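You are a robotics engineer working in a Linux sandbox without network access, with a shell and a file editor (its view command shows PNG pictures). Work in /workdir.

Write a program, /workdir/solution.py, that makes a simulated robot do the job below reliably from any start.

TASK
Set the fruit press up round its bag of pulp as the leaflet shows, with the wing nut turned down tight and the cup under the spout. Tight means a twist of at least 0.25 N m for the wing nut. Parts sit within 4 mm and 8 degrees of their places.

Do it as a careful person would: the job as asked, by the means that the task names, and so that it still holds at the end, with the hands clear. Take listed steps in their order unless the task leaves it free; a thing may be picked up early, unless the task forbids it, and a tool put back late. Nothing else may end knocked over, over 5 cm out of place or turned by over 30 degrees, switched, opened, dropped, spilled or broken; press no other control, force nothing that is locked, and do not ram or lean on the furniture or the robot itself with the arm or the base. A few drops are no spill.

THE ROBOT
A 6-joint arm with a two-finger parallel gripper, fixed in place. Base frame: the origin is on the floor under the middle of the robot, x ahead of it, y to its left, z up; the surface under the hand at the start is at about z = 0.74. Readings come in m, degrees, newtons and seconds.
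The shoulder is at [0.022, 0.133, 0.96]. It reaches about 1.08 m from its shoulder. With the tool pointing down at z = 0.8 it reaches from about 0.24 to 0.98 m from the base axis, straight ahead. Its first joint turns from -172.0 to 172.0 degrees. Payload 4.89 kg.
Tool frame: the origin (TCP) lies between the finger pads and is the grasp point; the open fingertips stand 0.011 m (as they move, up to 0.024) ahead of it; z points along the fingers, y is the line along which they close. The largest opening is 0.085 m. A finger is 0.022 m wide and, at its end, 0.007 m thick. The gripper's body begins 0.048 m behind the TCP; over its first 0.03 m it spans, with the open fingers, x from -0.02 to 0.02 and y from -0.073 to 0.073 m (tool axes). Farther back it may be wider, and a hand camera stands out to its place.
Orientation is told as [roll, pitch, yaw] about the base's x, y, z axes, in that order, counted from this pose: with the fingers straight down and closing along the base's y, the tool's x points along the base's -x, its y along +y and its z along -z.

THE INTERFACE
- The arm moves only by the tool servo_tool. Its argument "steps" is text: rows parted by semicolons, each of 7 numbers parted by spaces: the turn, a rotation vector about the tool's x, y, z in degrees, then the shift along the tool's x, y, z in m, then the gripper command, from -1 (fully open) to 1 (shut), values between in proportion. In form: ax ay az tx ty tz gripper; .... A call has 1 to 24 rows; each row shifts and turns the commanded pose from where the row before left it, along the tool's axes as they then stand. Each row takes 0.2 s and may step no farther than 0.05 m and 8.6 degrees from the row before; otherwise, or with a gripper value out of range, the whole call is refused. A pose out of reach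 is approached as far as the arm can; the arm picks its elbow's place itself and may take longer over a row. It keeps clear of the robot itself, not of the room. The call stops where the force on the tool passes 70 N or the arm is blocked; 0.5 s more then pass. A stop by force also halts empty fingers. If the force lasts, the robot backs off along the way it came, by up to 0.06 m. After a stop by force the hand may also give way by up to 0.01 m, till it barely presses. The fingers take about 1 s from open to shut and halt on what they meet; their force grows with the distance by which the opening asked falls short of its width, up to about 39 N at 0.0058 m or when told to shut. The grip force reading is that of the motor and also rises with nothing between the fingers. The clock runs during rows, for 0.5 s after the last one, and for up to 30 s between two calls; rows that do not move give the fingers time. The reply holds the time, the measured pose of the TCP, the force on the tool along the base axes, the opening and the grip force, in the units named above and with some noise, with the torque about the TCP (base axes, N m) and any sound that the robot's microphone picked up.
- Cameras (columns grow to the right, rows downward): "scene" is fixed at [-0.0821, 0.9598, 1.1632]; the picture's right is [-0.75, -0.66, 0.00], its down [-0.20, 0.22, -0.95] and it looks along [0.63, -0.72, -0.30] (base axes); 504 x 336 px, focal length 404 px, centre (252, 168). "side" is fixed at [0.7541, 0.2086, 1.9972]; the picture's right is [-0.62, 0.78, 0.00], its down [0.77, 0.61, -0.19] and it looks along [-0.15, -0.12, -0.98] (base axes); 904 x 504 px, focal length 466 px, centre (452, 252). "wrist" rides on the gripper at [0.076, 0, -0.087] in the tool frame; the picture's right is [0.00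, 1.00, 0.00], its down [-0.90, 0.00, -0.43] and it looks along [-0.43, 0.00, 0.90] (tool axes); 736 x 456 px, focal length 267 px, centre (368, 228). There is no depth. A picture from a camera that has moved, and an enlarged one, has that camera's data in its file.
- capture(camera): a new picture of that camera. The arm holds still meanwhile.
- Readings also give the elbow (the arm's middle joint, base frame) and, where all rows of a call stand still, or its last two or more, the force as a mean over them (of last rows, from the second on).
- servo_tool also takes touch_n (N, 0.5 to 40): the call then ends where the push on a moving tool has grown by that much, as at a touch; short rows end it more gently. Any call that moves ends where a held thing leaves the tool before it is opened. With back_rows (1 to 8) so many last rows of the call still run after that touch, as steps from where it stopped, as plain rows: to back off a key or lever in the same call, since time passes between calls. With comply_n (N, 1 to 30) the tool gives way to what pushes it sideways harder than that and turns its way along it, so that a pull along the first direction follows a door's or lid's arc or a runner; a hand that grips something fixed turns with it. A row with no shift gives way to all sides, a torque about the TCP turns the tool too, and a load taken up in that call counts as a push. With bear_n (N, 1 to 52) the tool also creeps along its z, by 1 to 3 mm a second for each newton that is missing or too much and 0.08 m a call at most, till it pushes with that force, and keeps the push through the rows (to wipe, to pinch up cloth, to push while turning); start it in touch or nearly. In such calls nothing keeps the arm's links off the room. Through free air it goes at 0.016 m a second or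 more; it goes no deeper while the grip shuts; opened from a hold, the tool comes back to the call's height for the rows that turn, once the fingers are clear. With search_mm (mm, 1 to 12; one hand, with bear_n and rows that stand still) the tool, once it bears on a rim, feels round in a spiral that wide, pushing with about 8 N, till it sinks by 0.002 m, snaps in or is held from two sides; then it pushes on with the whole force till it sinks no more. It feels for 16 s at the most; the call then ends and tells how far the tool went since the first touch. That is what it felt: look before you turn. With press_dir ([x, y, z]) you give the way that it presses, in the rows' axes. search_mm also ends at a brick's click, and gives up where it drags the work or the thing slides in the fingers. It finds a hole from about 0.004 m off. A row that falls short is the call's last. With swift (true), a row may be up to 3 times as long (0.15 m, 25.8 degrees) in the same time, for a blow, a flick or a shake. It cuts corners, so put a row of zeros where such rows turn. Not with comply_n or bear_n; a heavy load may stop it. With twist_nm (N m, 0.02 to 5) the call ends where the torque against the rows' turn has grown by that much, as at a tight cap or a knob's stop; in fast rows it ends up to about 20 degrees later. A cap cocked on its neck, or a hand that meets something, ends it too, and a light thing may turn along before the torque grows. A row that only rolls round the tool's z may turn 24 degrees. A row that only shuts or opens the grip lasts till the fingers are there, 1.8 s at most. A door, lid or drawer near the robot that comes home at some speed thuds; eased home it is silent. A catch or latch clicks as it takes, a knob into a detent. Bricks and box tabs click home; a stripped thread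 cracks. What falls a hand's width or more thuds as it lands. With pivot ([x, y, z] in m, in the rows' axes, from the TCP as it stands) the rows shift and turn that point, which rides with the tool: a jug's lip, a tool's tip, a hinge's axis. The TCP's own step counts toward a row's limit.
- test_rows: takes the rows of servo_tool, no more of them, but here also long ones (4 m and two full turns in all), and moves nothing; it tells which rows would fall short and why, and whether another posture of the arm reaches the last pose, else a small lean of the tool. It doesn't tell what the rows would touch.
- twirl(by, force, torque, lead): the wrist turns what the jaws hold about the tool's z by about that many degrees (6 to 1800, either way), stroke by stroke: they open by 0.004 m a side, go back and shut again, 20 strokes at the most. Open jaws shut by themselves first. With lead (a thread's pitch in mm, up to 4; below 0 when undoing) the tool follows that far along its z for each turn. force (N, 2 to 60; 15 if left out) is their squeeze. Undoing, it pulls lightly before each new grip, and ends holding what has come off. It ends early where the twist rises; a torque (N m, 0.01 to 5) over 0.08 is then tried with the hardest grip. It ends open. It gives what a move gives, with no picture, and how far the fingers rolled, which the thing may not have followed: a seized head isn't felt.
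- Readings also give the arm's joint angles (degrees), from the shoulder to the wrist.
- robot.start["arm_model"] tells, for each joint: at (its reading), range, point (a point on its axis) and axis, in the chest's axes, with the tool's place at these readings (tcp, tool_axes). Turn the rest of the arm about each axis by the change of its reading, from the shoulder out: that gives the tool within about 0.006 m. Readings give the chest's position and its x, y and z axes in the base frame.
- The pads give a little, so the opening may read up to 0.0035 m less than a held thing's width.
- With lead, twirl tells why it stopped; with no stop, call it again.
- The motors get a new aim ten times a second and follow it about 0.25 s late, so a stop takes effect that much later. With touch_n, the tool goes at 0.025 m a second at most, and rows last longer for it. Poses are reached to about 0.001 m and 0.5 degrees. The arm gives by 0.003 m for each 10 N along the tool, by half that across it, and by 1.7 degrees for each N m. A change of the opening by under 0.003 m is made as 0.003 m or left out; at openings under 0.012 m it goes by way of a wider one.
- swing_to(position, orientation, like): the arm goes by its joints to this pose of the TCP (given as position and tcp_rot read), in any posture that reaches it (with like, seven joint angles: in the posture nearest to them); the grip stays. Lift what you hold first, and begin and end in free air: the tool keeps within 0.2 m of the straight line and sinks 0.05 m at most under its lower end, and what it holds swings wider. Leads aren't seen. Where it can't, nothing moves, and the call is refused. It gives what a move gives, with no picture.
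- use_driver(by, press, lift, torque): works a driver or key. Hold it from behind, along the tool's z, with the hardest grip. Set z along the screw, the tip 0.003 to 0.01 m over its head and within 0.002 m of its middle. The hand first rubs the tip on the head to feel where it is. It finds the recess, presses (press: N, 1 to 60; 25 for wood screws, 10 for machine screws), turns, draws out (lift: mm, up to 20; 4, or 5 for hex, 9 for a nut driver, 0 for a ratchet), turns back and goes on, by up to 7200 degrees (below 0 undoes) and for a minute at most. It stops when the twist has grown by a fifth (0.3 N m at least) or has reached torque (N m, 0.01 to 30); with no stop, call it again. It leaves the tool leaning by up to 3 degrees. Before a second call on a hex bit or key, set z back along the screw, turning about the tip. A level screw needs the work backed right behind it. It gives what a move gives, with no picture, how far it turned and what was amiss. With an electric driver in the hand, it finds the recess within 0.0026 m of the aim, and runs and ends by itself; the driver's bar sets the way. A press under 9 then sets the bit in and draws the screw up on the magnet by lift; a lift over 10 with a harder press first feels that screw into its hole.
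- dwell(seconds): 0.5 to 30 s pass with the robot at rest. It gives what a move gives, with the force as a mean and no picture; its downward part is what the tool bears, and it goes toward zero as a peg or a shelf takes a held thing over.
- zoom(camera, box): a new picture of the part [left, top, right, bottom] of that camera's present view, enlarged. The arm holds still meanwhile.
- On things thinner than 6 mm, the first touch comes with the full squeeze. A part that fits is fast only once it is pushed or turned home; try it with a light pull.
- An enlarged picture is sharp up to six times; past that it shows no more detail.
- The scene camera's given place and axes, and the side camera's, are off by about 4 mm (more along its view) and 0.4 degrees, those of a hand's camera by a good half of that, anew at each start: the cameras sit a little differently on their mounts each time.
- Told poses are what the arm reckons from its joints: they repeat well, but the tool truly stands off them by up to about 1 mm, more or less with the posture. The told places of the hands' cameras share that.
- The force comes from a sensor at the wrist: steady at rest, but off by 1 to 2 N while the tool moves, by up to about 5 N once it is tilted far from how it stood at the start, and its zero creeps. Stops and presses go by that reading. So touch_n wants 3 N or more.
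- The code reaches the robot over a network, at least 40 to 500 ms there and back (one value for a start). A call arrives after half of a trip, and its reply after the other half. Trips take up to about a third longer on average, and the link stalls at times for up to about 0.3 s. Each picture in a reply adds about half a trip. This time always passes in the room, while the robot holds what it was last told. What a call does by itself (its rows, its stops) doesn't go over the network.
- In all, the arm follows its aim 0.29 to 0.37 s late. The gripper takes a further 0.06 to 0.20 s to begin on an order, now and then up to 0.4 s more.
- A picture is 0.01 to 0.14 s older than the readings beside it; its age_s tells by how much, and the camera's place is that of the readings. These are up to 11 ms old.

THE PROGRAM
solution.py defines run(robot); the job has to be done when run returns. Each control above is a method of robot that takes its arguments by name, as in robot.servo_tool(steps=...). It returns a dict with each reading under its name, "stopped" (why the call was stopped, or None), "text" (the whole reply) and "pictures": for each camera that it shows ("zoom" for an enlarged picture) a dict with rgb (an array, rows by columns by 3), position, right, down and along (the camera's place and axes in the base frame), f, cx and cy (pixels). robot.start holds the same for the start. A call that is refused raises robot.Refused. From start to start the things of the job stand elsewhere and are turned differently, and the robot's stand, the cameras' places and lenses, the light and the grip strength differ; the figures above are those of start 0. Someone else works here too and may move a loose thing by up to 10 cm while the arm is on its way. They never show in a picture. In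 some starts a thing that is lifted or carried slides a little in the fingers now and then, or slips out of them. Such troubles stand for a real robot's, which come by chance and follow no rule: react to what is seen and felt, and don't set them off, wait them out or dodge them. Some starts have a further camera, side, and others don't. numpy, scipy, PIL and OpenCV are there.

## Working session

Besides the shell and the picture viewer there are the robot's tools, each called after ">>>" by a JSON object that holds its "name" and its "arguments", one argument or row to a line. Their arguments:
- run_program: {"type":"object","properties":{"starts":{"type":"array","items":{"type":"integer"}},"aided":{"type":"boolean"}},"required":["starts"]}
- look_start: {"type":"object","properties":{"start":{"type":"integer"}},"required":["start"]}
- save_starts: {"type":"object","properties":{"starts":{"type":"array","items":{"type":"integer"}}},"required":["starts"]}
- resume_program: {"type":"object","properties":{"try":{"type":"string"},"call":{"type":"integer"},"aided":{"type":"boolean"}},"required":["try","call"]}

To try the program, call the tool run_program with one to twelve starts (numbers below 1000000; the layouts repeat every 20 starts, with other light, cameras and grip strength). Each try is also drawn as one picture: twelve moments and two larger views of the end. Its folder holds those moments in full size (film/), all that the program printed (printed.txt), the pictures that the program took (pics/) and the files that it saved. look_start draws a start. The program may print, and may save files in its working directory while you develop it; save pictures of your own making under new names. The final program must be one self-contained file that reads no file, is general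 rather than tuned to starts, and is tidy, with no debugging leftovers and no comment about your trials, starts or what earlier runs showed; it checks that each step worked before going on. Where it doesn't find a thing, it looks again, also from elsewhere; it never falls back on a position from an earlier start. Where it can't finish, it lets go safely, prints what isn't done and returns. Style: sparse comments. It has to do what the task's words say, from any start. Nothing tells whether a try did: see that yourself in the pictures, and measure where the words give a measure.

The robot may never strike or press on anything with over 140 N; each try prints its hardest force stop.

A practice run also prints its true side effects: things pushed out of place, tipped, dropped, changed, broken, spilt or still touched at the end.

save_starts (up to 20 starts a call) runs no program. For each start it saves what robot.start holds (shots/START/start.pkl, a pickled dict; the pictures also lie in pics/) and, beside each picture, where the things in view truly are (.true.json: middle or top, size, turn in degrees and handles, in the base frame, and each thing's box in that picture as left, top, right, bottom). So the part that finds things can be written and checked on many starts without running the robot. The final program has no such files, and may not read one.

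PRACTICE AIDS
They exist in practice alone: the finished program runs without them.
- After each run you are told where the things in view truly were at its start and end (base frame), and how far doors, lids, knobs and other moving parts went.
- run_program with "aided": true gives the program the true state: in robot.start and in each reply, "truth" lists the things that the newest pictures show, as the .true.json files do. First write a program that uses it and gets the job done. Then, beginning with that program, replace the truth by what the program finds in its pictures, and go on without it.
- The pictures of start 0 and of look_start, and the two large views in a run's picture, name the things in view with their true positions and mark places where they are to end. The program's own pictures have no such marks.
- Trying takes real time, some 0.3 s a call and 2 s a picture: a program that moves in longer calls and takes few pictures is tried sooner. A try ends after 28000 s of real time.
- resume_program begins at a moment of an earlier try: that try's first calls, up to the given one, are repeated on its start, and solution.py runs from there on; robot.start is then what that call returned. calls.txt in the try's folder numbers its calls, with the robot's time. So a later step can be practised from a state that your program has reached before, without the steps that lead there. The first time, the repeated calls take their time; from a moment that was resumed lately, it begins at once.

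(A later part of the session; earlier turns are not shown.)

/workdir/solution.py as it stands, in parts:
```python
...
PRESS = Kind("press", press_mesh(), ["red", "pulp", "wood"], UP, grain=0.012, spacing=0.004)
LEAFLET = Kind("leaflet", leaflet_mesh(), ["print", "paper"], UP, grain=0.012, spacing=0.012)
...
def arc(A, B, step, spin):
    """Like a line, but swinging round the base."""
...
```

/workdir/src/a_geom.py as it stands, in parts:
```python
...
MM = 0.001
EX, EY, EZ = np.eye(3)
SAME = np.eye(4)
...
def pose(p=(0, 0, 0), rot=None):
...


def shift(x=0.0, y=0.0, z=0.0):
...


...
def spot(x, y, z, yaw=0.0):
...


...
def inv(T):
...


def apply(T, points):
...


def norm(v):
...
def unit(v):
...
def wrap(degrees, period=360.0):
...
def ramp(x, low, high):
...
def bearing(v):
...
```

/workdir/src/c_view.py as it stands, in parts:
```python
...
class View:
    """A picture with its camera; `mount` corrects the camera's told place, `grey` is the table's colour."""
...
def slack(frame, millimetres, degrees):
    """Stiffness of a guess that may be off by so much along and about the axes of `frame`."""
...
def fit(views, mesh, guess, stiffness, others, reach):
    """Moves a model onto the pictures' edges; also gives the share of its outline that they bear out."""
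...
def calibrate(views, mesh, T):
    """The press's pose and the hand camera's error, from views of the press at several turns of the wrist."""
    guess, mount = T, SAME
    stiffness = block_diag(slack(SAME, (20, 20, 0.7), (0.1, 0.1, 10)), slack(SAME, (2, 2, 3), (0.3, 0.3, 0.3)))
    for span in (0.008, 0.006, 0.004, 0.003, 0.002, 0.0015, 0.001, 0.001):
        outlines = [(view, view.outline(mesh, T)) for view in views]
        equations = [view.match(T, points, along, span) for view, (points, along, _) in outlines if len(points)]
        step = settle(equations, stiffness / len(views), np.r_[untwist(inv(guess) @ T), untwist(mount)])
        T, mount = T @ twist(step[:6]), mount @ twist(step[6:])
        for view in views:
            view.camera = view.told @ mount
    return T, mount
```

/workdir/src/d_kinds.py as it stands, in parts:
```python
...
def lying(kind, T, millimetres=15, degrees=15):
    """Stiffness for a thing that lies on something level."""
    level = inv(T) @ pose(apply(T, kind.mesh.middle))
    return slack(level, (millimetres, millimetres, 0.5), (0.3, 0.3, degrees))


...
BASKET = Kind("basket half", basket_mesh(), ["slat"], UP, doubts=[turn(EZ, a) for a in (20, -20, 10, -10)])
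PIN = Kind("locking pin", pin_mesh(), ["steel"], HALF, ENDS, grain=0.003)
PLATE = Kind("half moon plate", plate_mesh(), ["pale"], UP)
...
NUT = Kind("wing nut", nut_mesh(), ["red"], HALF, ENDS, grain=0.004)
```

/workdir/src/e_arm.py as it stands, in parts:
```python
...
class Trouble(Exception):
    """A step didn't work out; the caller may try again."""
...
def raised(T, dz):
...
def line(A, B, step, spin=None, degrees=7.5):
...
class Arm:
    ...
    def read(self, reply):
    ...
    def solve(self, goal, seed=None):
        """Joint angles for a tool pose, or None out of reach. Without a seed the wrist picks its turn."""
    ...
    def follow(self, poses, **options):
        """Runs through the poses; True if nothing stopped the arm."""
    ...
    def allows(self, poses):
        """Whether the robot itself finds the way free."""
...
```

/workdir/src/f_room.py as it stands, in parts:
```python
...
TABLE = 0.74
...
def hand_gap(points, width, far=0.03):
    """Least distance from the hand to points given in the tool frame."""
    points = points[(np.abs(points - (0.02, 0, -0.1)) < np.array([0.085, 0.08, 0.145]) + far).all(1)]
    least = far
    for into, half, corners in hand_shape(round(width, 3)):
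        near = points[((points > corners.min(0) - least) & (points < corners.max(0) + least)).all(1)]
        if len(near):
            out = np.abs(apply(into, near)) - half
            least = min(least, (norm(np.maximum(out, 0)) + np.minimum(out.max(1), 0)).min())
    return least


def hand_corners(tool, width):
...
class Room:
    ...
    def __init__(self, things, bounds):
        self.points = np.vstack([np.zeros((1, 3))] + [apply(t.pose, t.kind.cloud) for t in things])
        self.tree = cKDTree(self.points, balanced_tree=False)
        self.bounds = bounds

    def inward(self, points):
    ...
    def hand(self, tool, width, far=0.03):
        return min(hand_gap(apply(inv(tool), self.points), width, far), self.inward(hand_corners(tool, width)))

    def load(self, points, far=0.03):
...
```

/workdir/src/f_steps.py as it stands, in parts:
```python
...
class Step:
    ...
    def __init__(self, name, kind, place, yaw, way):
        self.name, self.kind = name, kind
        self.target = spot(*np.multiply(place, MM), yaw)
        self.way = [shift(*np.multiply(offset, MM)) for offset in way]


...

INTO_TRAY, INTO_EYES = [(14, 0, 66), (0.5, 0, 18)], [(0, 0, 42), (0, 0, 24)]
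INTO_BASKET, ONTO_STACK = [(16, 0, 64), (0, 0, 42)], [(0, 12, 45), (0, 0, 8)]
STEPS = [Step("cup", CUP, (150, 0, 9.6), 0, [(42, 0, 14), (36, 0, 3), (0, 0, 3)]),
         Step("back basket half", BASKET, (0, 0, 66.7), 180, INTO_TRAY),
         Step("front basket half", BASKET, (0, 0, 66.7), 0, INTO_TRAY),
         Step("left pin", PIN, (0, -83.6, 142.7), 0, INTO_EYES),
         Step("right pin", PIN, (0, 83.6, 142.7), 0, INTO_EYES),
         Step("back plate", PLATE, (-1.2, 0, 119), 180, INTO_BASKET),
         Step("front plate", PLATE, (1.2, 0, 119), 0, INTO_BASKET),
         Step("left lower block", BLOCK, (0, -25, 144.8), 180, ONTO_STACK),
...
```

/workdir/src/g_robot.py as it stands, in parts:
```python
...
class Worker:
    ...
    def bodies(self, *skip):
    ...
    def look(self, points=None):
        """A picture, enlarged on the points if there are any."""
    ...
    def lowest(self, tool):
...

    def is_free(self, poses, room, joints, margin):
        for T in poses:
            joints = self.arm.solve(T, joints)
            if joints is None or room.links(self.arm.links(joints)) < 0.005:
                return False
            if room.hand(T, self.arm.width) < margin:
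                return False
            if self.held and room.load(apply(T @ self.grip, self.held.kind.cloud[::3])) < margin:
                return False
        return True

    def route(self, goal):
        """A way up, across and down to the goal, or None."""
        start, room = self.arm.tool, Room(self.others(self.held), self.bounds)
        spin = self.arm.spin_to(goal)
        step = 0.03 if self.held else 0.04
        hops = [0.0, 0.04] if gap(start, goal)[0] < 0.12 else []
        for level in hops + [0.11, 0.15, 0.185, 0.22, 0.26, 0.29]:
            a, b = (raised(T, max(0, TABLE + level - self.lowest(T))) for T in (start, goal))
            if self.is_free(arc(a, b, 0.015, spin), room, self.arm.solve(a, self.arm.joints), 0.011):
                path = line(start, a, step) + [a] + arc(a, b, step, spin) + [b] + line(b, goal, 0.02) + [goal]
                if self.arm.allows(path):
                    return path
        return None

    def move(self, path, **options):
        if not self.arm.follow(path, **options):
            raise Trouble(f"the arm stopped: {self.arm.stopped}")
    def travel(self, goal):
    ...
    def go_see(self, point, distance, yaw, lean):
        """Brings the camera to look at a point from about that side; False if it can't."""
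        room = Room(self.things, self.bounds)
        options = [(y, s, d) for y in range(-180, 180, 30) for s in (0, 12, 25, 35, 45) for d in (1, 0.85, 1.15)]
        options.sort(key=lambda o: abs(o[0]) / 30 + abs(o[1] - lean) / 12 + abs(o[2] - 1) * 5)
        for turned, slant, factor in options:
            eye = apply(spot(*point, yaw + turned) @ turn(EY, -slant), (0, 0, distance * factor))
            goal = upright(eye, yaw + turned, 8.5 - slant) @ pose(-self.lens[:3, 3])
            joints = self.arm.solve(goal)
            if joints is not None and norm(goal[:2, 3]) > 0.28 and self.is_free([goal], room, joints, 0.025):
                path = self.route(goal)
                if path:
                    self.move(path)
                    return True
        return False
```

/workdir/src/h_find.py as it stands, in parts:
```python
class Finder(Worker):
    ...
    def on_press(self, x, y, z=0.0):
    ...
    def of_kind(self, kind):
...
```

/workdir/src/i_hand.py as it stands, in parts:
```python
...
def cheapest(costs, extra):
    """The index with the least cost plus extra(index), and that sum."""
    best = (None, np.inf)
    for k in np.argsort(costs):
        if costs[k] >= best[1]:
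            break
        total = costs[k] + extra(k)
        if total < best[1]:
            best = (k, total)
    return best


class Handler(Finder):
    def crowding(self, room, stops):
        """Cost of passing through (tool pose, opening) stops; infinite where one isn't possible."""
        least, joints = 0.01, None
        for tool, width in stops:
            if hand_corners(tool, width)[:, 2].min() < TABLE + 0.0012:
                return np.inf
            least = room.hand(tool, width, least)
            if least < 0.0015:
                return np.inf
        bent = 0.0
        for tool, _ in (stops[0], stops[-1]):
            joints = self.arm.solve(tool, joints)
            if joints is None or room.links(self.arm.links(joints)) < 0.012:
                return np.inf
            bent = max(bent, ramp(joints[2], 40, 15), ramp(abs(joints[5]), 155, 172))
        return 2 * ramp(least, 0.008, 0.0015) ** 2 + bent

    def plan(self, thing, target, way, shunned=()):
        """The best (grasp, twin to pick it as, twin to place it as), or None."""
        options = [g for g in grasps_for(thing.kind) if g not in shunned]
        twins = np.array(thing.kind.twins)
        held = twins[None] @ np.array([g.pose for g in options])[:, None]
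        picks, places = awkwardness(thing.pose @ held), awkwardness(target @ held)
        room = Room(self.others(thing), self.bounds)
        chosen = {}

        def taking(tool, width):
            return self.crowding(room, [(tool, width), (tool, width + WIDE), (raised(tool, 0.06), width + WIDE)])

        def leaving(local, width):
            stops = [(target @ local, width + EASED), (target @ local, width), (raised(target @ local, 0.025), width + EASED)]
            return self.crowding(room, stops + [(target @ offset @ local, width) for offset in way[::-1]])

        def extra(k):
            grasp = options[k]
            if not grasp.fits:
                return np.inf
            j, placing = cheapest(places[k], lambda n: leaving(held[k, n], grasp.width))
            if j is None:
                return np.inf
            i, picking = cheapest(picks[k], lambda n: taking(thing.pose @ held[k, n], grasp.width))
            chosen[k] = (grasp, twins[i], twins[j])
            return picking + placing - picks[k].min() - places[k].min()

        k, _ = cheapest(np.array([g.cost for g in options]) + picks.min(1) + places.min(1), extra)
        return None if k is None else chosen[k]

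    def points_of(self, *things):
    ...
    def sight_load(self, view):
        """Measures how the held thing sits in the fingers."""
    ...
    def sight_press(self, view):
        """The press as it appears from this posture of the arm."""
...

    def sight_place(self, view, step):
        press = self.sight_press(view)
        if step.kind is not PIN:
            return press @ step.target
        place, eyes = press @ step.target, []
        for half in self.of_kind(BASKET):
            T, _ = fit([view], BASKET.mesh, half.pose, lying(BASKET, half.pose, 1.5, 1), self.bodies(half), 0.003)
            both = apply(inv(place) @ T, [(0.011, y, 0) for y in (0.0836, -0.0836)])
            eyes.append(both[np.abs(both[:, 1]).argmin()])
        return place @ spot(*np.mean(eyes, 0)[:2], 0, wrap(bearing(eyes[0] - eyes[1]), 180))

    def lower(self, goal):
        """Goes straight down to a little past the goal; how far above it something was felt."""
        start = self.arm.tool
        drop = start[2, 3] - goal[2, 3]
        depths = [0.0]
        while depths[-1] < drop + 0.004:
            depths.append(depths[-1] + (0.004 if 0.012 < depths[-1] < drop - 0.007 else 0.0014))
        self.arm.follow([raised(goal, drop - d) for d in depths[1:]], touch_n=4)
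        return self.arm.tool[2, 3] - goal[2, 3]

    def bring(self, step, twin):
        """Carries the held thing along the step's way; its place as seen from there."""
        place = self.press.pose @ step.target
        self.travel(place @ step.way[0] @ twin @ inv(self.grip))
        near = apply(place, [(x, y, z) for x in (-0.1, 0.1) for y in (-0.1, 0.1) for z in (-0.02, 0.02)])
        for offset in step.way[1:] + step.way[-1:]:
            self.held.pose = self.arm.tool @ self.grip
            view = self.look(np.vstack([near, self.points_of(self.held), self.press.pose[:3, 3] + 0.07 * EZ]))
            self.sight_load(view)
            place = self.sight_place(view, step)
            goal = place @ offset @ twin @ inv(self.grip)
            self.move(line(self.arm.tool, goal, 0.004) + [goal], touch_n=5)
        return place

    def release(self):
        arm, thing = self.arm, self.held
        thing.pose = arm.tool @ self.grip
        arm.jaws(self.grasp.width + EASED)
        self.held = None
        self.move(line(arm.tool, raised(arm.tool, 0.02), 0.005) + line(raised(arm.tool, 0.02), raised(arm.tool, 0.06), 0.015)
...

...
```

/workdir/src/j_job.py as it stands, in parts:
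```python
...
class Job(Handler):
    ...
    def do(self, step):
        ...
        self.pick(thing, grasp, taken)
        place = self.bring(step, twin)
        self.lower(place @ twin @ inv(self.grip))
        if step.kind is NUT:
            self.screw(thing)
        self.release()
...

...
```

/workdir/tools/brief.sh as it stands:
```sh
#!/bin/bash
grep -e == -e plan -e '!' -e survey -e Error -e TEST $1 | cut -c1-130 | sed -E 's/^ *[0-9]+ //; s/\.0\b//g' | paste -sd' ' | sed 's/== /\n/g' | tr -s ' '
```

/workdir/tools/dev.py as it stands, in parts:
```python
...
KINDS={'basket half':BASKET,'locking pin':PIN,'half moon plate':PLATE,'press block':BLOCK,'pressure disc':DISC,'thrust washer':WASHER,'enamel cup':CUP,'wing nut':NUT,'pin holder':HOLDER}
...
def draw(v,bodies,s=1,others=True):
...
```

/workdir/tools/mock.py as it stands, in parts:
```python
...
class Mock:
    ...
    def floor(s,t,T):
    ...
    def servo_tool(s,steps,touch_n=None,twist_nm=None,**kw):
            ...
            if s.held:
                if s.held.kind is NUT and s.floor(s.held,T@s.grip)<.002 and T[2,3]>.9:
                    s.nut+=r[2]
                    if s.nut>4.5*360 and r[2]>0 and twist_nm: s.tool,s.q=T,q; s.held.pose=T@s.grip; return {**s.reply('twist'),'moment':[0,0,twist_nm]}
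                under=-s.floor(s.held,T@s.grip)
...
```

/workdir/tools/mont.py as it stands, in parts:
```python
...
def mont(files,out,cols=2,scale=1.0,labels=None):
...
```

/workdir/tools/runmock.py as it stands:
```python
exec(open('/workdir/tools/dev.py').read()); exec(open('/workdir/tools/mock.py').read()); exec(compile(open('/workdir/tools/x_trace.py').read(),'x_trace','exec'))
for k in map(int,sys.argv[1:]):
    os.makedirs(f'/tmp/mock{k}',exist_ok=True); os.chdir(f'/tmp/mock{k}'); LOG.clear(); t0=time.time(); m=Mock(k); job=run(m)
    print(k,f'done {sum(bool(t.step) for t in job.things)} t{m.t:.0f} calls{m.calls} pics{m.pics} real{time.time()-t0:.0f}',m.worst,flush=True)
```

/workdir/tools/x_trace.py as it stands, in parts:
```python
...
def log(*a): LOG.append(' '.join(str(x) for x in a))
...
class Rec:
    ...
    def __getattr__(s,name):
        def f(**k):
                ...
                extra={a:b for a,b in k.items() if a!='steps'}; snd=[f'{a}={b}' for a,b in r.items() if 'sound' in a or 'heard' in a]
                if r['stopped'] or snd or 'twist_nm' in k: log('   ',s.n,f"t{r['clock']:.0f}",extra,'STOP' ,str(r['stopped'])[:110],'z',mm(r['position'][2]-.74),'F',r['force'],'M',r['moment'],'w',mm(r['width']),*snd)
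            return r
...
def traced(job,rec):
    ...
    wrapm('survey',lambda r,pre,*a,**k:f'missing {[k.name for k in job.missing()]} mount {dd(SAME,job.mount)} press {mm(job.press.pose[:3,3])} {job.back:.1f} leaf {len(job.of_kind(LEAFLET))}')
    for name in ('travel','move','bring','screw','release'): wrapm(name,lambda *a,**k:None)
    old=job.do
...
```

```bash
cd /workdir && python3 - <<'E'
s=open('/workdir/src/i_hand.py').read()
a=s.index('        least, joints = 0.01, None'); b=s.index('        bent = 0.0')
s=s[:a]+'''        least, joints = 0.008, None
        for tool, width in stops:
            if hand_corners(tool, width)[:, 2].min() < TABLE + 0.0012 or room.hand(tool, width, 0.002) < 0.0017:
                return np.inf
        for tool, width in stops:
            least = room.hand(raised(tool, 0.006), width, least)
'''+s[b:]
s=s.replace("        if costs[k] >= best[1]:","        if costs[k] >= best[1] - 0.1:")
open('/workdir/src/i_hand.py','w').write(s)
s=open('/workdir/src/f_room.py').read()
s=s.replace('''        return min(hand_gap(apply(inv(tool), self.points), width, far), self.inward(hand_corners(tool, width)))''','''        corners = hand_corners(tool, width)
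        high = self.points[np.searchsorted(self.heights, corners[:, 2].min() - far):]
        return min(hand_gap(apply(inv(tool), high), width, far), self.inward(corners))''')
s=s.replace('''        self.points = np.vstack([np.zeros((1, 3))] + [apply(t.pose, t.kind.cloud) for t in things])
''','''        points = np.vstack([np.zeros((1, 3))] + [apply(t.pose, t.kind.cloud) for t in things])
        self.points = points[np.argsort(points[:, 2])]
        self.heights = self.points[:, 2].copy()
''')
s=s.replace('''    least = far
    for into''','''    least = far
    if not len(points):
        return least
    for into''')
open('/workdir/src/f_room.py','w').write(s)
s=open('/workdir/tools/mock.py').read()
s=s.replace("s.floor(s.held,T@s.grip)<.002 and","s.floor(s.held,T@s.grip)<.004 and").replace("'moment':[0,0,twist_nm]}","'moment':[0,0,.45]}")
open('/workdir/tools/mock.py','w').write(s)
E
python3 tools/runmock.py 12; tools/brief.sh /tmp/mock12/log.txt; python3 tools/build.py tools/x_trace.py
```

```text
EXC "x_trace", line 25, in f
  File "/workdir/src/g_robot.py", line 73, in travel
    raise Trouble("there is no free way")
Trouble: there is no free way

12 done 11 t322 calls130 pics55 real42 (np.float64(0.0016), 'half moon plate', 71)
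survey missing [] mount [0,0,-0.1][0,-0,-0] press [779.7, 99.9, 740] -0.3 leaf 1 
27 cup plan w56.2 at[0, 0, 31] bite8 lean 0/0 0.0s 
45 back basket half plan w10.1 at[70, 0, 78] bite11 lean 20/20 0.1s 
62 front basket half plan w10.1 at[70, 0, 78] bite7 lean 20/20 0.3s 
79 left pin plan w6 at[0, 0, 20] bite5 lean 0/0 0.0s 
95 right pin plan w6 at[0, 0, 20] bite5 lean 0/0 0.0s 
111 back plate plan w15 at[31, 15, 19] bite4 lean 20/20 1.3s 
127 front plate plan w15 at[31, -15, 19] bite4 lean 20/20 0.8s 
145 left lower block plan w20 at[-23, 0, 10] bite3 lean 15/15 2.0s 
163 right lower block plan w20 at[23, 0, 10] bite3 lean 15/15 1.4s 
180 back upper block plan w20 at[30, 0, 10] bite6 lean 10/10 0.5s 
197 front upper block plan w20 at[30, 0, 10] bite6 lean 10/10 0.7s 
215 pressure disc plan w34 at[0, 0, 12] bite0 lean 25/25 15.6s ! 215 travel Trouble there is no free way
```

>>> {"name": "run_program", "arguments": {
  "starts": [0],
  "aided": true
}}

```text
start 0: the program ran to its end; ended at 267 s after 154 calls; force stops 0; side effects: none; picture: runs/010_start0/film.png
truly, at the start (base frame, m): basket half middle [0.672, 0.354, 0.784], turned -5.0 degrees; locking pin middle [0.457, -0.119, 0.769], turned -99.0 degrees; half moon plate middle [0.67, -0.09, 0.753], turned 86.0 degrees; basket half middle [0.45, 0.302, 0.784], turned 93.0 degrees; locking pin middle [0.464, -0.076, 0.769], turned -99.0 degrees; half moon plate middle [0.56, -0.114, 0.753], turned -87.0 degrees; press block middle [0.593, -0.422, 0.75], turned -148.0 degrees; press block middle [0.567, -0.36, 0.75], turned -175.0 degrees; press block middle [0.483, -0.221, 0.75], turned 8.0 degrees; press block middle [0.707, -0.239, 0.75], turned -146.0 degrees; pressure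 disc middle [0.754, 0.546, 0.749], turned -73.0 degrees; thrust washer middle [0.612, -0.222, 0.744], turned -156.0 degrees; enamel cup middle [0.489, 0.529, 0.761], turned -62.0 degrees; wing nut middle [0.5, 0.631, 0.753], turned -27.0 degrees
truly, at the end (base frame, m): basket half middle [0.667, 0.099, 0.85], turned -90.0 degrees; locking pin middle [0.63, 0.016, 0.886], turned -92.0 degrees; half moon plate middle [0.662, 0.104, 0.873], turned -87.0 degrees; basket half middle [0.591, 0.099, 0.85], turned 90.0 degrees; locking pin middle [0.629, 0.182, 0.886], turned -92.0 degrees; half moon plate middle [0.599, 0.098, 0.873], turned 91.0 degrees; press block middle [0.593, -0.422, 0.75], turned -148.0 degrees; press block middle [0.567, -0.36, 0.75], turned -175.0 degrees; press block middle [0.483, -0.221, 0.75], turned 8.0 degrees; press block middle [0.707, -0.239, 0.75], turned -146.0 degrees; pressure disc middle [0.754, 0.546, 0.749], turned -73.0 degrees; thrust washer middle [0.612, -0.222, 0.744], turned -156.0 degrees; enamel cup middle [0.481, 0.1, 0.771], turned -71.0 degrees; wing nut middle [0.5, 0.631, 0.753], turned -27.0 degrees; pin holder middle [0.46, -0.097, 0.752], turned -99.0 degrees
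EXC  1347, in do
    grasp, taken, twin = self.plan(thing, target, step.way)
    ^^^^^^^^^^^^^^^^^^
TypeError: cannot unpack non-iterable NoneType object
```

```bash
cd /workdir && sed -E 's/\.0\b//g; s/, /,/g' runs/010_start0/log.txt | head -95 | cut -c1-190 | awk '/sight_load/{l=$0;next} /sight_place/{p=$3;next} /STOP/{if(l){print l,"P",p;l=""}} {print}'; grep -m1 -n STOP runs/010_start0/log.txt >/dev/null; python3 -c "
import pickle;d=pickle.load(open('runs/010_start0/rec.pkl','rb'));c=[x for x in d['calls'] if x[2].get('stopped')][0][2];print(c['text'][:700]);print(list(c))"
```

```text
  30 survey missing [] mount [0.5,0.5,0.2][0.1,-0.1,-0] press [628.9,100.4,741] 0.1 leaf 1
== 30 cup
  30 plan w56.2 at[0,0,31] bite8 lean 0/0 0.0s
  33 recheck True [-0.4,-0.1,1.1][0,0.4,-2.4]
  37 pick w55.7 F[-0.1,-0.2,-1]
  45 sight_load 0.96 [1,0.9,-0.1][-0,-1.2,0.2] P [-0.5,-0.4,-0.3][0,0,0]
    47 t81 {'touch_n': 4} STOP stopped in row 3: the force on the tool changed by as much as was asked; the commanded pose now lies on the ro z 56.1 F [-0.2,0,-0.2] M [0,-0.08,-0.01] w 55.7
  47 lower 2.8
  50 misfit 3.4 1 0.99 at[149.2,0,12.9]
== 50 back basket half
  50 plan w10.1 at[70,0,78] bite11 lean 20/20 0.1s
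  53 recheck True [0,0.2,0.2][0.1,0,19.6]
  57 pick w9.9 F[-0.2,0.1,-2.3]
  62 sight_load 0.98 [-0.4,-0.6,0][-0.9,0.2,1] P [0,0,-0.1][-0,-0,-0]
    64 t110 {'touch_n': 4} STOP stopped in row 16: the force on the tool changed by as much as was asked; the commanded pose now lies on the r z 158 F [0.2,0,-0.7] M [-0.02,0.04,0.02] w 9.9
  64 lower -0.6
  67 misfit 2.1 0.2 0.94 at[1.6,1.2,66]
== 67 front basket half
  67 plan w10.1 at[70,0,78] bite11 lean 20/20 0.0s
  71 recheck True [-0.3,-0.7,-0.1][0,0,0]
  75 pick w9.6 F[-0.6,-0.4,-1.1]
  80 sight_load 0.97 [-0.6,1.4,0.3][2.5,-0.5,-0.4] P [-0.1,-0.4,-0.1][-0,0,-0]
    82 t143 {'touch_n': 4} STOP stopped in row 16: the force on the tool changed by as much as was asked; the commanded pose now lies on the r z 158.7 F [-0.6,-0.4,0.8] M [0.12,-0.04,0.05] w
  82 lower -0.1
  85 misfit 0.6 0.2 0.97 at[0.2,0.3,66.2]
== 85 left pin
  85 plan w6 at[0,0,20] bite5 lean 0/0 0.0s
  88 recheck True [0.3,0.5,-0.3][-0,-0.2,0]
  91 pick w6.1 F[0.1,-0.2,-0.5]
  97 sight_load 0.86 [-0,0.3,0.2][-0.7,0.5,0.5] P [1.2,0.8,0.1][0,-0,-2.9]
    99 t172 {'touch_n': 4} STOP stopped in row 17: the force on the tool changed by as much as was asked; the commanded pose now lies on the r z 182.5 F [0,-0.1,0.6] M [0.03,-0.04,0.01] w 6.
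  99 lower -1.1
  102 misfit 1.7 2.2 0.88 at[0.5,-82.2,141.7]
== 102 right pin
  102 plan w6 at[0,0,20] bite5 lean 0/0 0.0s
  105 recheck True [0.2,0,-0.1][0,-0,-0]
  109 pick w6.1 F[0.1,-0.6,-0.5]
  114 sight_load 0.71 [-0.2,0.1,-0][0.1,0.1,-0.1] P [0.8,1.1,-0.2][0,-0,-1.9]
    116 t200 {'touch_n': 4} STOP stopped in row 17: the force on the tool changed by as much as was asked; the commanded pose now lies on the r z 182.1 F [0,-0.1,0.2] M [0.01,-0.01,0] w 6.1
  116 lower -1
  119 misfit 1.3 2.1 0.82 at[-0.4,84.3,141.7]
== 119 back plate
  119 plan w15 at[31,15,19] bite4 lean 15/15 1.4s
  122 recheck True [-0.2,-0.3,0.2][0.1,0.1,-0.2]
  125 pick w14.8 F[0.3,-0.6,-1.6]
  131 sight_load 0.76 [1.4,0.8,-0.1][0.3,-0.8,-0.3] P [0.3,0.2,0][-0,0,0]
    133 t231 {'touch_n': 4} STOP stopped in row 7: the force on the tool changed by as much as was asked; the commanded pose now lies on the ro z 194.2 F [0.4,-0.9,0.8] M [0.11,0.01,0.04] w 
  133 lower 35.9
  136 misfit 35.7 0.3 0.49 at[-1.3,0.6,154.7]
== 136 front plate
  136 plan w15 at[31,15,19] bite4 lean 20/20 1.0s
  139 recheck True [0.7,0.6,0.2][0,0.1,0.3]
  143 pick w14.8 F[-0.6,-0.3,-0.1]
  149 sight_load 0.91 [2,-1,-0.2][-0.4,-1.3,-0.5] P [0.2,0.3,-0.2][0,0,0]
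    151 t264 {'touch_n': 4} STOP stopped in row 16: the force on the tool changed by as much as was asked; the commanded pose now lies on the r z 167 F [0,-0.4,-1.6] M [0.1,0,0.01] w 15.1
  151 lower 9.9
  154 misfit 9.6 1.5 0.67 at[1.5,0.3,127.9]
== 154 left lower block
  154 plan none
Traceback (most recent call last):
  File "solution.py",line 1426,in run
    try: job.work()
         ~~~~~~~~^^
  File "solution.py",line 1362,in work
    self.do(step)
    ~~~~~~~^^^^^^
  File "solution.py",line 1418,in do
    def do(step,*a,**k): log('==',rec.n,step.name); return old(step,*a,**k)
                                                           ~~~^^^^^^^^^^^^^
  File "solution.py",line 1347,in do
    grasp,taken,twin = self.plan(thing,target,step.way)
    ^^^^^^^^^^^^^^^^^^
clock: 80.9
position: [0.4813, 0.0998, 0.7961]
tcp_rot: [-0.3, 1.1, 15.2]
force: [-0.2, 0.0, -0.2]
moment: [0.0, -0.08, -0.01]
width: 0.0557
grip_force: 38.0
joint angles: [-4.3, 14.6, 0.0, 133.2, 146.8, 90.6, -19.5]
elbow: [0.1671, -0.001, 1.371]
joints allow a turn about the tool's z of: [190.0, -150.0]
chest position: [-0.0001, 0.0001, 0.9602]
chest axes: [[1.0, 0.0, 0.0], [0.0, 1.0, 0.0], [0.0, 0.0, 1.0]]
stopped in row 3: the force on the tool changed by as much as was asked; the commanded pose now lies on the row's line, as far along as the tool got
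['stopped', 'text', 'clock', 'position', 'tcp_rot', 'force', 'moment', 'width', 'grip_force', 'joint angles', 'elbow', "joints allow a turn about the tool's z of", 'chest position', 'chest axes', 'stopped in row 3', 'truth']
```

```bash
cd /workdir && cat >> tools/dev.py <<'E'
BY={k.name:k for k in [*KINDS.values(),PRESS,LEAFLET]}
def shots(run):
    d=pickle.load(open(f'/workdir/runs/{run}/rec.pkl','rb')); fs=sorted(f for f in glob.glob(f'/workdir/runs/{run}/pics/*.png') if not os.path.basename(f).startswith('000'))
    out={}
    for s,f in zip(d['shots'],fs): s['file']=f; out[s['n']]=s
    return out,d
def viewof(s,mount=None): return View(load(s['file']),s['tool'],s['width'],s['mount'] if mount is None else mount,s['grey'])
def bodiesof(s): return [(BY[n].mesh,T) for n,T in s['things']]
E
cat > tools/ov.py <<'E'
# ov.py run scale cols n1 n2 ... : pictures at those calls with the models as then believed (n<0: plain)
exec(open('/workdir/tools/dev.py').read())
S,d=shots(sys.argv[1]); ims=[]; ns=[]
for n in map(int,sys.argv[4:]):
    k=max(k for k in S if k<=abs(n)); v=viewof(S[k]); ns.append(str(k)); ims.append(draw(v,bodiesof(S[k])) if n>0 else cv2.imread(S[k]['file']))
mont(ims,'/workdir/v/m.png',int(sys.argv[3]),float(sys.argv[2]),ns)
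E
python3 tools/ov.py 010_start0 0.8 2 33 45 131 114
```

```text
(no output)
```

View /workdir/v/m.png

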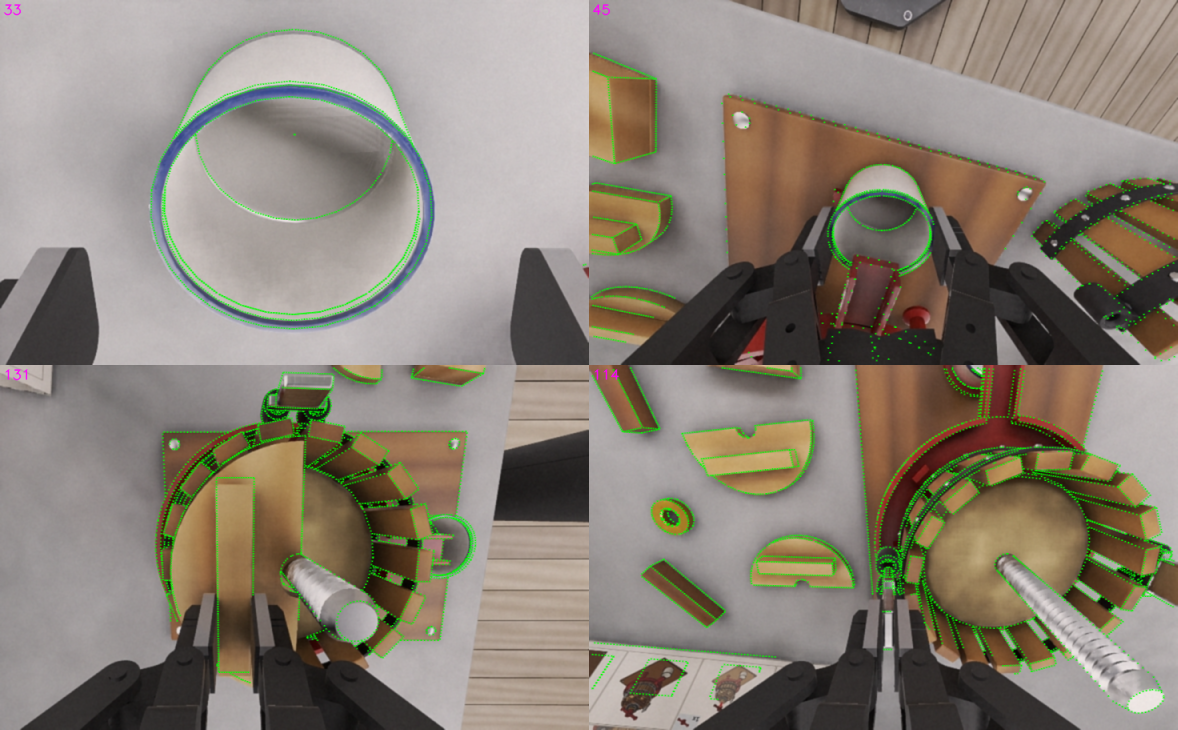

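```bash
cd /workdir && python3 - <<'E'
def sub(f,a,b):
    s=open('/workdir/src/'+f).read(); assert a in s,(f,a); open('/workdir/src/'+f,'w').write(s.replace(a,b))
def between(f,a,b,new):
    s=open('/workdir/src/'+f).read(); i=s.index(a); j=s.index(b,i); open('/workdir/src/'+f,'w').write(s[:i]+new+s[j:])
sub('d_kinds.py','(millimetres, millimetres, 0.5), (0.3, 0.3, degrees)','(millimetres, millimetres, 0.01), (0.01, 0.01, degrees)')
sub('c_view.py','slack(SAME, (20, 20, 0.7)','slack(SAME, (20, 20, 0.4)')
sub('f_steps.py','''[(16, 0, 64), (0, 0, 42)]''','''[(16, 0, 64), (-0.8, 0, 42)]''')
sub('f_steps.py','(-1.2, 0, 119)','(-1.4, 0, 119.5)'); sub('f_steps.py','(1.2, 0, 119)','(1.4, 0, 119.5)')
sub('f_steps.py','(0, 0, 66.7), 180','(-0.6, 0, 66.3), 180'); sub('f_steps.py','(0, 0, 66.7), 0','(0.6, 0, 66.3), 0')
sub('f_steps.py','(0.5, 0, 18)','(0, 0, 18)')
between('i_hand.py','    def sight_place(','    def release(','''    def sight_place(self, view, step):
        """Where the held thing belongs; pins and plates go by the basket as it stands."""
        place = self.sight_press(view) @ step.target
        if step.kind not in (PIN, PLATE):
            return place
        halves = [inv(place) @ fit([view], BASKET.mesh, t.pose, lying(BASKET, t.pose, 1.5, 1), self.bodies(t), 0.003)[0]
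                  for t in self.of_kind(BASKET)]
        if step.kind is PLATE:
            wall = max(halves, key=lambda T: T[0, 0])
            return place @ shift(*np.clip(0.5 * wall[:2, 3] + (0.0004, 0), -0.001, 0.001))
        eyes = [min(apply(T, [(0.011, 0.0836, 0), (0.011, -0.0836, 0)]), key=lambda p: abs(p[1])) for T in halves]
        return place @ spot(*np.mean(eyes, 0)[:2], 0, wrap(bearing(eyes[0] - eyes[1]), 180))

    def sight(self, step):
        """Sees the held thing and its place in one picture."""
        self.held.pose = self.arm.tool @ self.grip
        near = apply(self.press.pose @ step.target, [(x, y, -0.02) for x in (-0.1, 0.1) for y in (-0.1, 0.1)])
        view = self.look(np.vstack([near, self.points_of(self.held), self.on_press(0, 0, 0.07)]))
        self.sight_load(view)
        return self.sight_place(view, step)

    def lower(self, entry, goal):
        """Goes straight down over `entry`, and over to the goal just above it; how far above it something is felt."""
        drop = self.arm.tool[2, 3] - goal[2, 3]
        heights = [drop]
        while heights[-1] > -0.004:
            heights.append(heights[-1] - (0.004 if 0.008 < heights[-1] < drop - 0.012 else 0.0014))
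        aside = (entry - goal)[:3, 3] * (1, 1, 0)
        self.arm.follow([pose(h * EZ + aside * ramp(h, 0.003, 0.007)) @ goal for h in heights[1:]], touch_n=4)
        return self.arm.tool[2, 3] - goal[2, 3]

    def bring(self, step, twin):
        """Carries the held thing along the step's way, up to the last point over its place."""
        self.travel(self.press.pose @ step.target @ step.way[0] @ twin @ inv(self.grip))
        for offset in step.way[1:]:
            goal = self.sight(step) @ offset @ twin @ inv(self.grip)
            self.move(line(self.arm.tool, goal, 0.004) + [goal], touch_n=5)

    def seat(self, step, twin):
        """Lowers the held thing home; where it catches, it is eased up and tried a little aside."""
        arm = self.arm
        for x, y in [(0, 0), (0, 0), (-1, 0), (1, 0), (0, 1), (0, -1), (-1, 1), (1, -1), (1, 1), (-1, -1)]:
            place = self.sight(step) @ shift(1.3 * MM * x, 1.3 * MM * y)
            entry, goal = (place @ offset @ twin @ inv(self.grip) for offset in (step.way[-1], SAME))
            entry = raised(entry, arm.tool[2, 3] - entry[2, 3])
            self.move(line(arm.tool, entry, 0.003) + [entry], touch_n=5)
            if self.lower(entry, goal) < step.slack:
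                return
            self.move([raised(arm.tool, 0.005)] * 2)
        raise Trouble(f"the {step.name} doesn't go home")

''')
sub('f_steps.py','''        self.way = [''','''        self.slack = 0.026 if kind is NUT else 0.003
        self.way = [''')
sub('j_job.py','''        place = self.bring(step, twin)
        self.lower(place @ twin @ inv(self.grip))
''','''        self.bring(step, twin)
        self.seat(step, twin)
''')
between('g_robot.py','        for level in hops','        return None','''        for level in hops + [0.11, 0.15, 0.185, 0.22, 0.26, 0.29]:
            a, b = (self.over(T, level) for T in (start, goal))
            if a is None or b is None:
                continue
            slants = [T for end, top in ((start, a), (goal, b)) if norm((end - top)[:2, 3]) for T in line(end, top, 0.015)]
            if self.is_free(arc(a, b, 0.015, spin), room, 0.011) and self.is_free(slants, room, 0.003):
                path = line(start, a, step) + [a] + arc(a, b, step, spin) + [b] + line(b, goal, 0.02) + [goal]
                if self.arm.allows(path):
                    return path
''')
sub('g_robot.py','''    def is_free(self, poses, room, joints, margin):
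''','''    def over(self, tool, level):
        """The pose raised till all is `level` over the table, and drawn in if it is out of reach there."""
        T = raised(tool, max(0, TABLE + level - self.lowest(tool)))
        inward = -unit(T[:3, 3] * (1, 1, 0))
        return next((U for U in (pose(d * inward) @ T for d in (0, 0.02, 0.05, 0.1)) if self.arm.solve(U) is not None), None)

    def is_free(self, poses, room, margin):
        joints = None
''')
sub('g_robot.py','self.is_free([goal], room, joints, 0.025)','self.is_free([goal], room, 0.025)')
sub('g_robot.py','''            joints = self.arm.solve(goal)
            if joints is not None and norm(goal''','''            if norm(goal''')
E
sed -i "s/'travel','move','bring','screw','release'/'travel','move','bring','screw','release','seat'/; s/str(r\['stopped'\])\[:110\]/str(r['stopped'])[11:60]/" tools/x_trace.py
cat > tools/lg.sh <<'E'
#!/bin/bash
# compact log: lg.sh run [from-pattern]
sed -n "/${2:-survey}/,\$p" /workdir/runs/$1/log.txt | sed -E "s/\.0\b//g; s/, /,/g; s/-0([],])/0\1/g; s/\{'touch_n': 4\} STOP row [0-9]+: the force on the tool changed by as[a-z ]*/touch/" | awk '/sight_load/{l="  "$1" L"$3$4;next} /sight_place/{p=$3;next} /^ +[0-9]+ t[0-9]+ touch /{next} /lower /&&!/==/{print l,"P"p,"low",$3;next} / pick /{next} {print}' | cut -c1-${3:-170}
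E
chmod +x tools/lg.sh; python3 tools/runmock.py 12; tail -3 /tmp/mock12/log.txt | cut -c1-150; python3 tools/build.py tools/x_trace.py
```

```text
EXC "x_trace", line 25, in f
  File "/workdir/src/g_robot.py", line 83, in travel
    raise Trouble("there is no free way")
Trouble: there is no free way

12 done 11 t323 calls130 pics55 real48 (np.float64(0.0017), 'half moon plate', 83)
    raise Trouble("there is no free way")
Trouble: there is no free way
```

>>> {"name": "run_program", "arguments": {
  "starts": [0],
  "aided": true
}}

```text
start 0: the program ran to its end; ended at 913 s after 537 calls; force stops 0; side effects: none; picture: runs/011_start0/film.png
truly, at the start (base frame, m): basket half middle [0.672, 0.354, 0.784], turned -5.0 degrees; locking pin middle [0.457, -0.119, 0.769], turned -99.0 degrees; half moon plate middle [0.67, -0.09, 0.753], turned 86.0 degrees; basket half middle [0.45, 0.302, 0.784], turned 93.0 degrees; locking pin middle [0.464, -0.076, 0.769], turned -99.0 degrees; half moon plate middle [0.56, -0.114, 0.753], turned -87.0 degrees; press block middle [0.593, -0.422, 0.75], turned -148.0 degrees; press block middle [0.567, -0.36, 0.75], turned -175.0 degrees; press block middle [0.483, -0.221, 0.75], turned 8.0 degrees; press block middle [0.707, -0.239, 0.75], turned -146.0 degrees; pressure disc middle [0.754, 0.546, 0.749], turned -73.0 degrees; thrust washer middle [0.612, -0.222, 0.744], turned -156.0 degrees; enamel cup middle [0.489, 0.529, 0.761], turned -62.0 degrees; wing nut middle [0.5, 0.631, 0.753], turned -27.0 degrees
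truly, at the end (base frame, m): basket half middle [0.67, 0.1, 0.85], turned -90.0 degrees; locking pin middle [0.63, 0.017, 0.886], turned -90.0 degrees; half moon plate middle [0.662, 0.1, 0.873], turned -90.0 degrees; basket half middle [0.591, 0.1, 0.85], turned 90.0 degrees; locking pin middle [0.63, 0.184, 0.886], turned -90.0 degrees; half moon plate middle [0.598, 0.101, 0.873], turned 90.0 degrees; press block middle [0.605, 0.099, 0.916], turned -91.0 degrees; press block middle [0.654, 0.099, 0.916], turned -90.0 degrees; press block middle [0.63, 0.074, 0.896], turned 1.0 degrees; press block middle [0.63, 0.124, 0.896], turned 180.0 degrees; pressure disc middle [0.63, 0.099, 0.935], turned -118.0 degrees; thrust washer middle [0.629, 0.1, 0.948], turned -148.0 degrees; enamel cup middle [0.481, 0.1, 0.771], turned -87.0 degrees; wing nut middle [0.63, 0.1, 0.966], turned -51.0 degrees
```

```bash
cd /workdir && ls && wc -l src/*.py && cat tools/lg.sh && ls runs | tail -5
```

```text
pics
runs
shots
solution.py
src
start0
tools
v
  176 src/a_geom.py
  120 src/b_models.py
  173 src/c_view.py
  149 src/d_kinds.py
  157 src/e_arm.py
   73 src/f_room.py
   85 src/f_steps.py
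  101 src/g_robot.py
   86 src/h_find.py
  200 src/i_hand.py
   74 src/j_job.py
 1394 total
#!/bin/bash
# compact log: lg.sh run [from-pattern]
sed -n "/${2:-survey}/,\$p" /workdir/runs/$1/log.txt | sed -E "s/\.0\b//g; s/, /,/g; s/-0([],])/0\1/g; s/\{'touch_n': 4\} STOP row [0-9]+: the force on the tool changed by as[a-z ]*/touch/" | awk '/sight_load/{l="  "$1" L"$3$4;next} /sight_place/{p=$3;next} /^ +[0-9]+ t[0-9]+ touch /{next} /lower /&&!/==/{print l,"P"p,"low",$3;next} / pick /{next} {print}' | cut -c1-${3:-170}
009_start26
009_start4
009_start9
010_start0
011_start0
```

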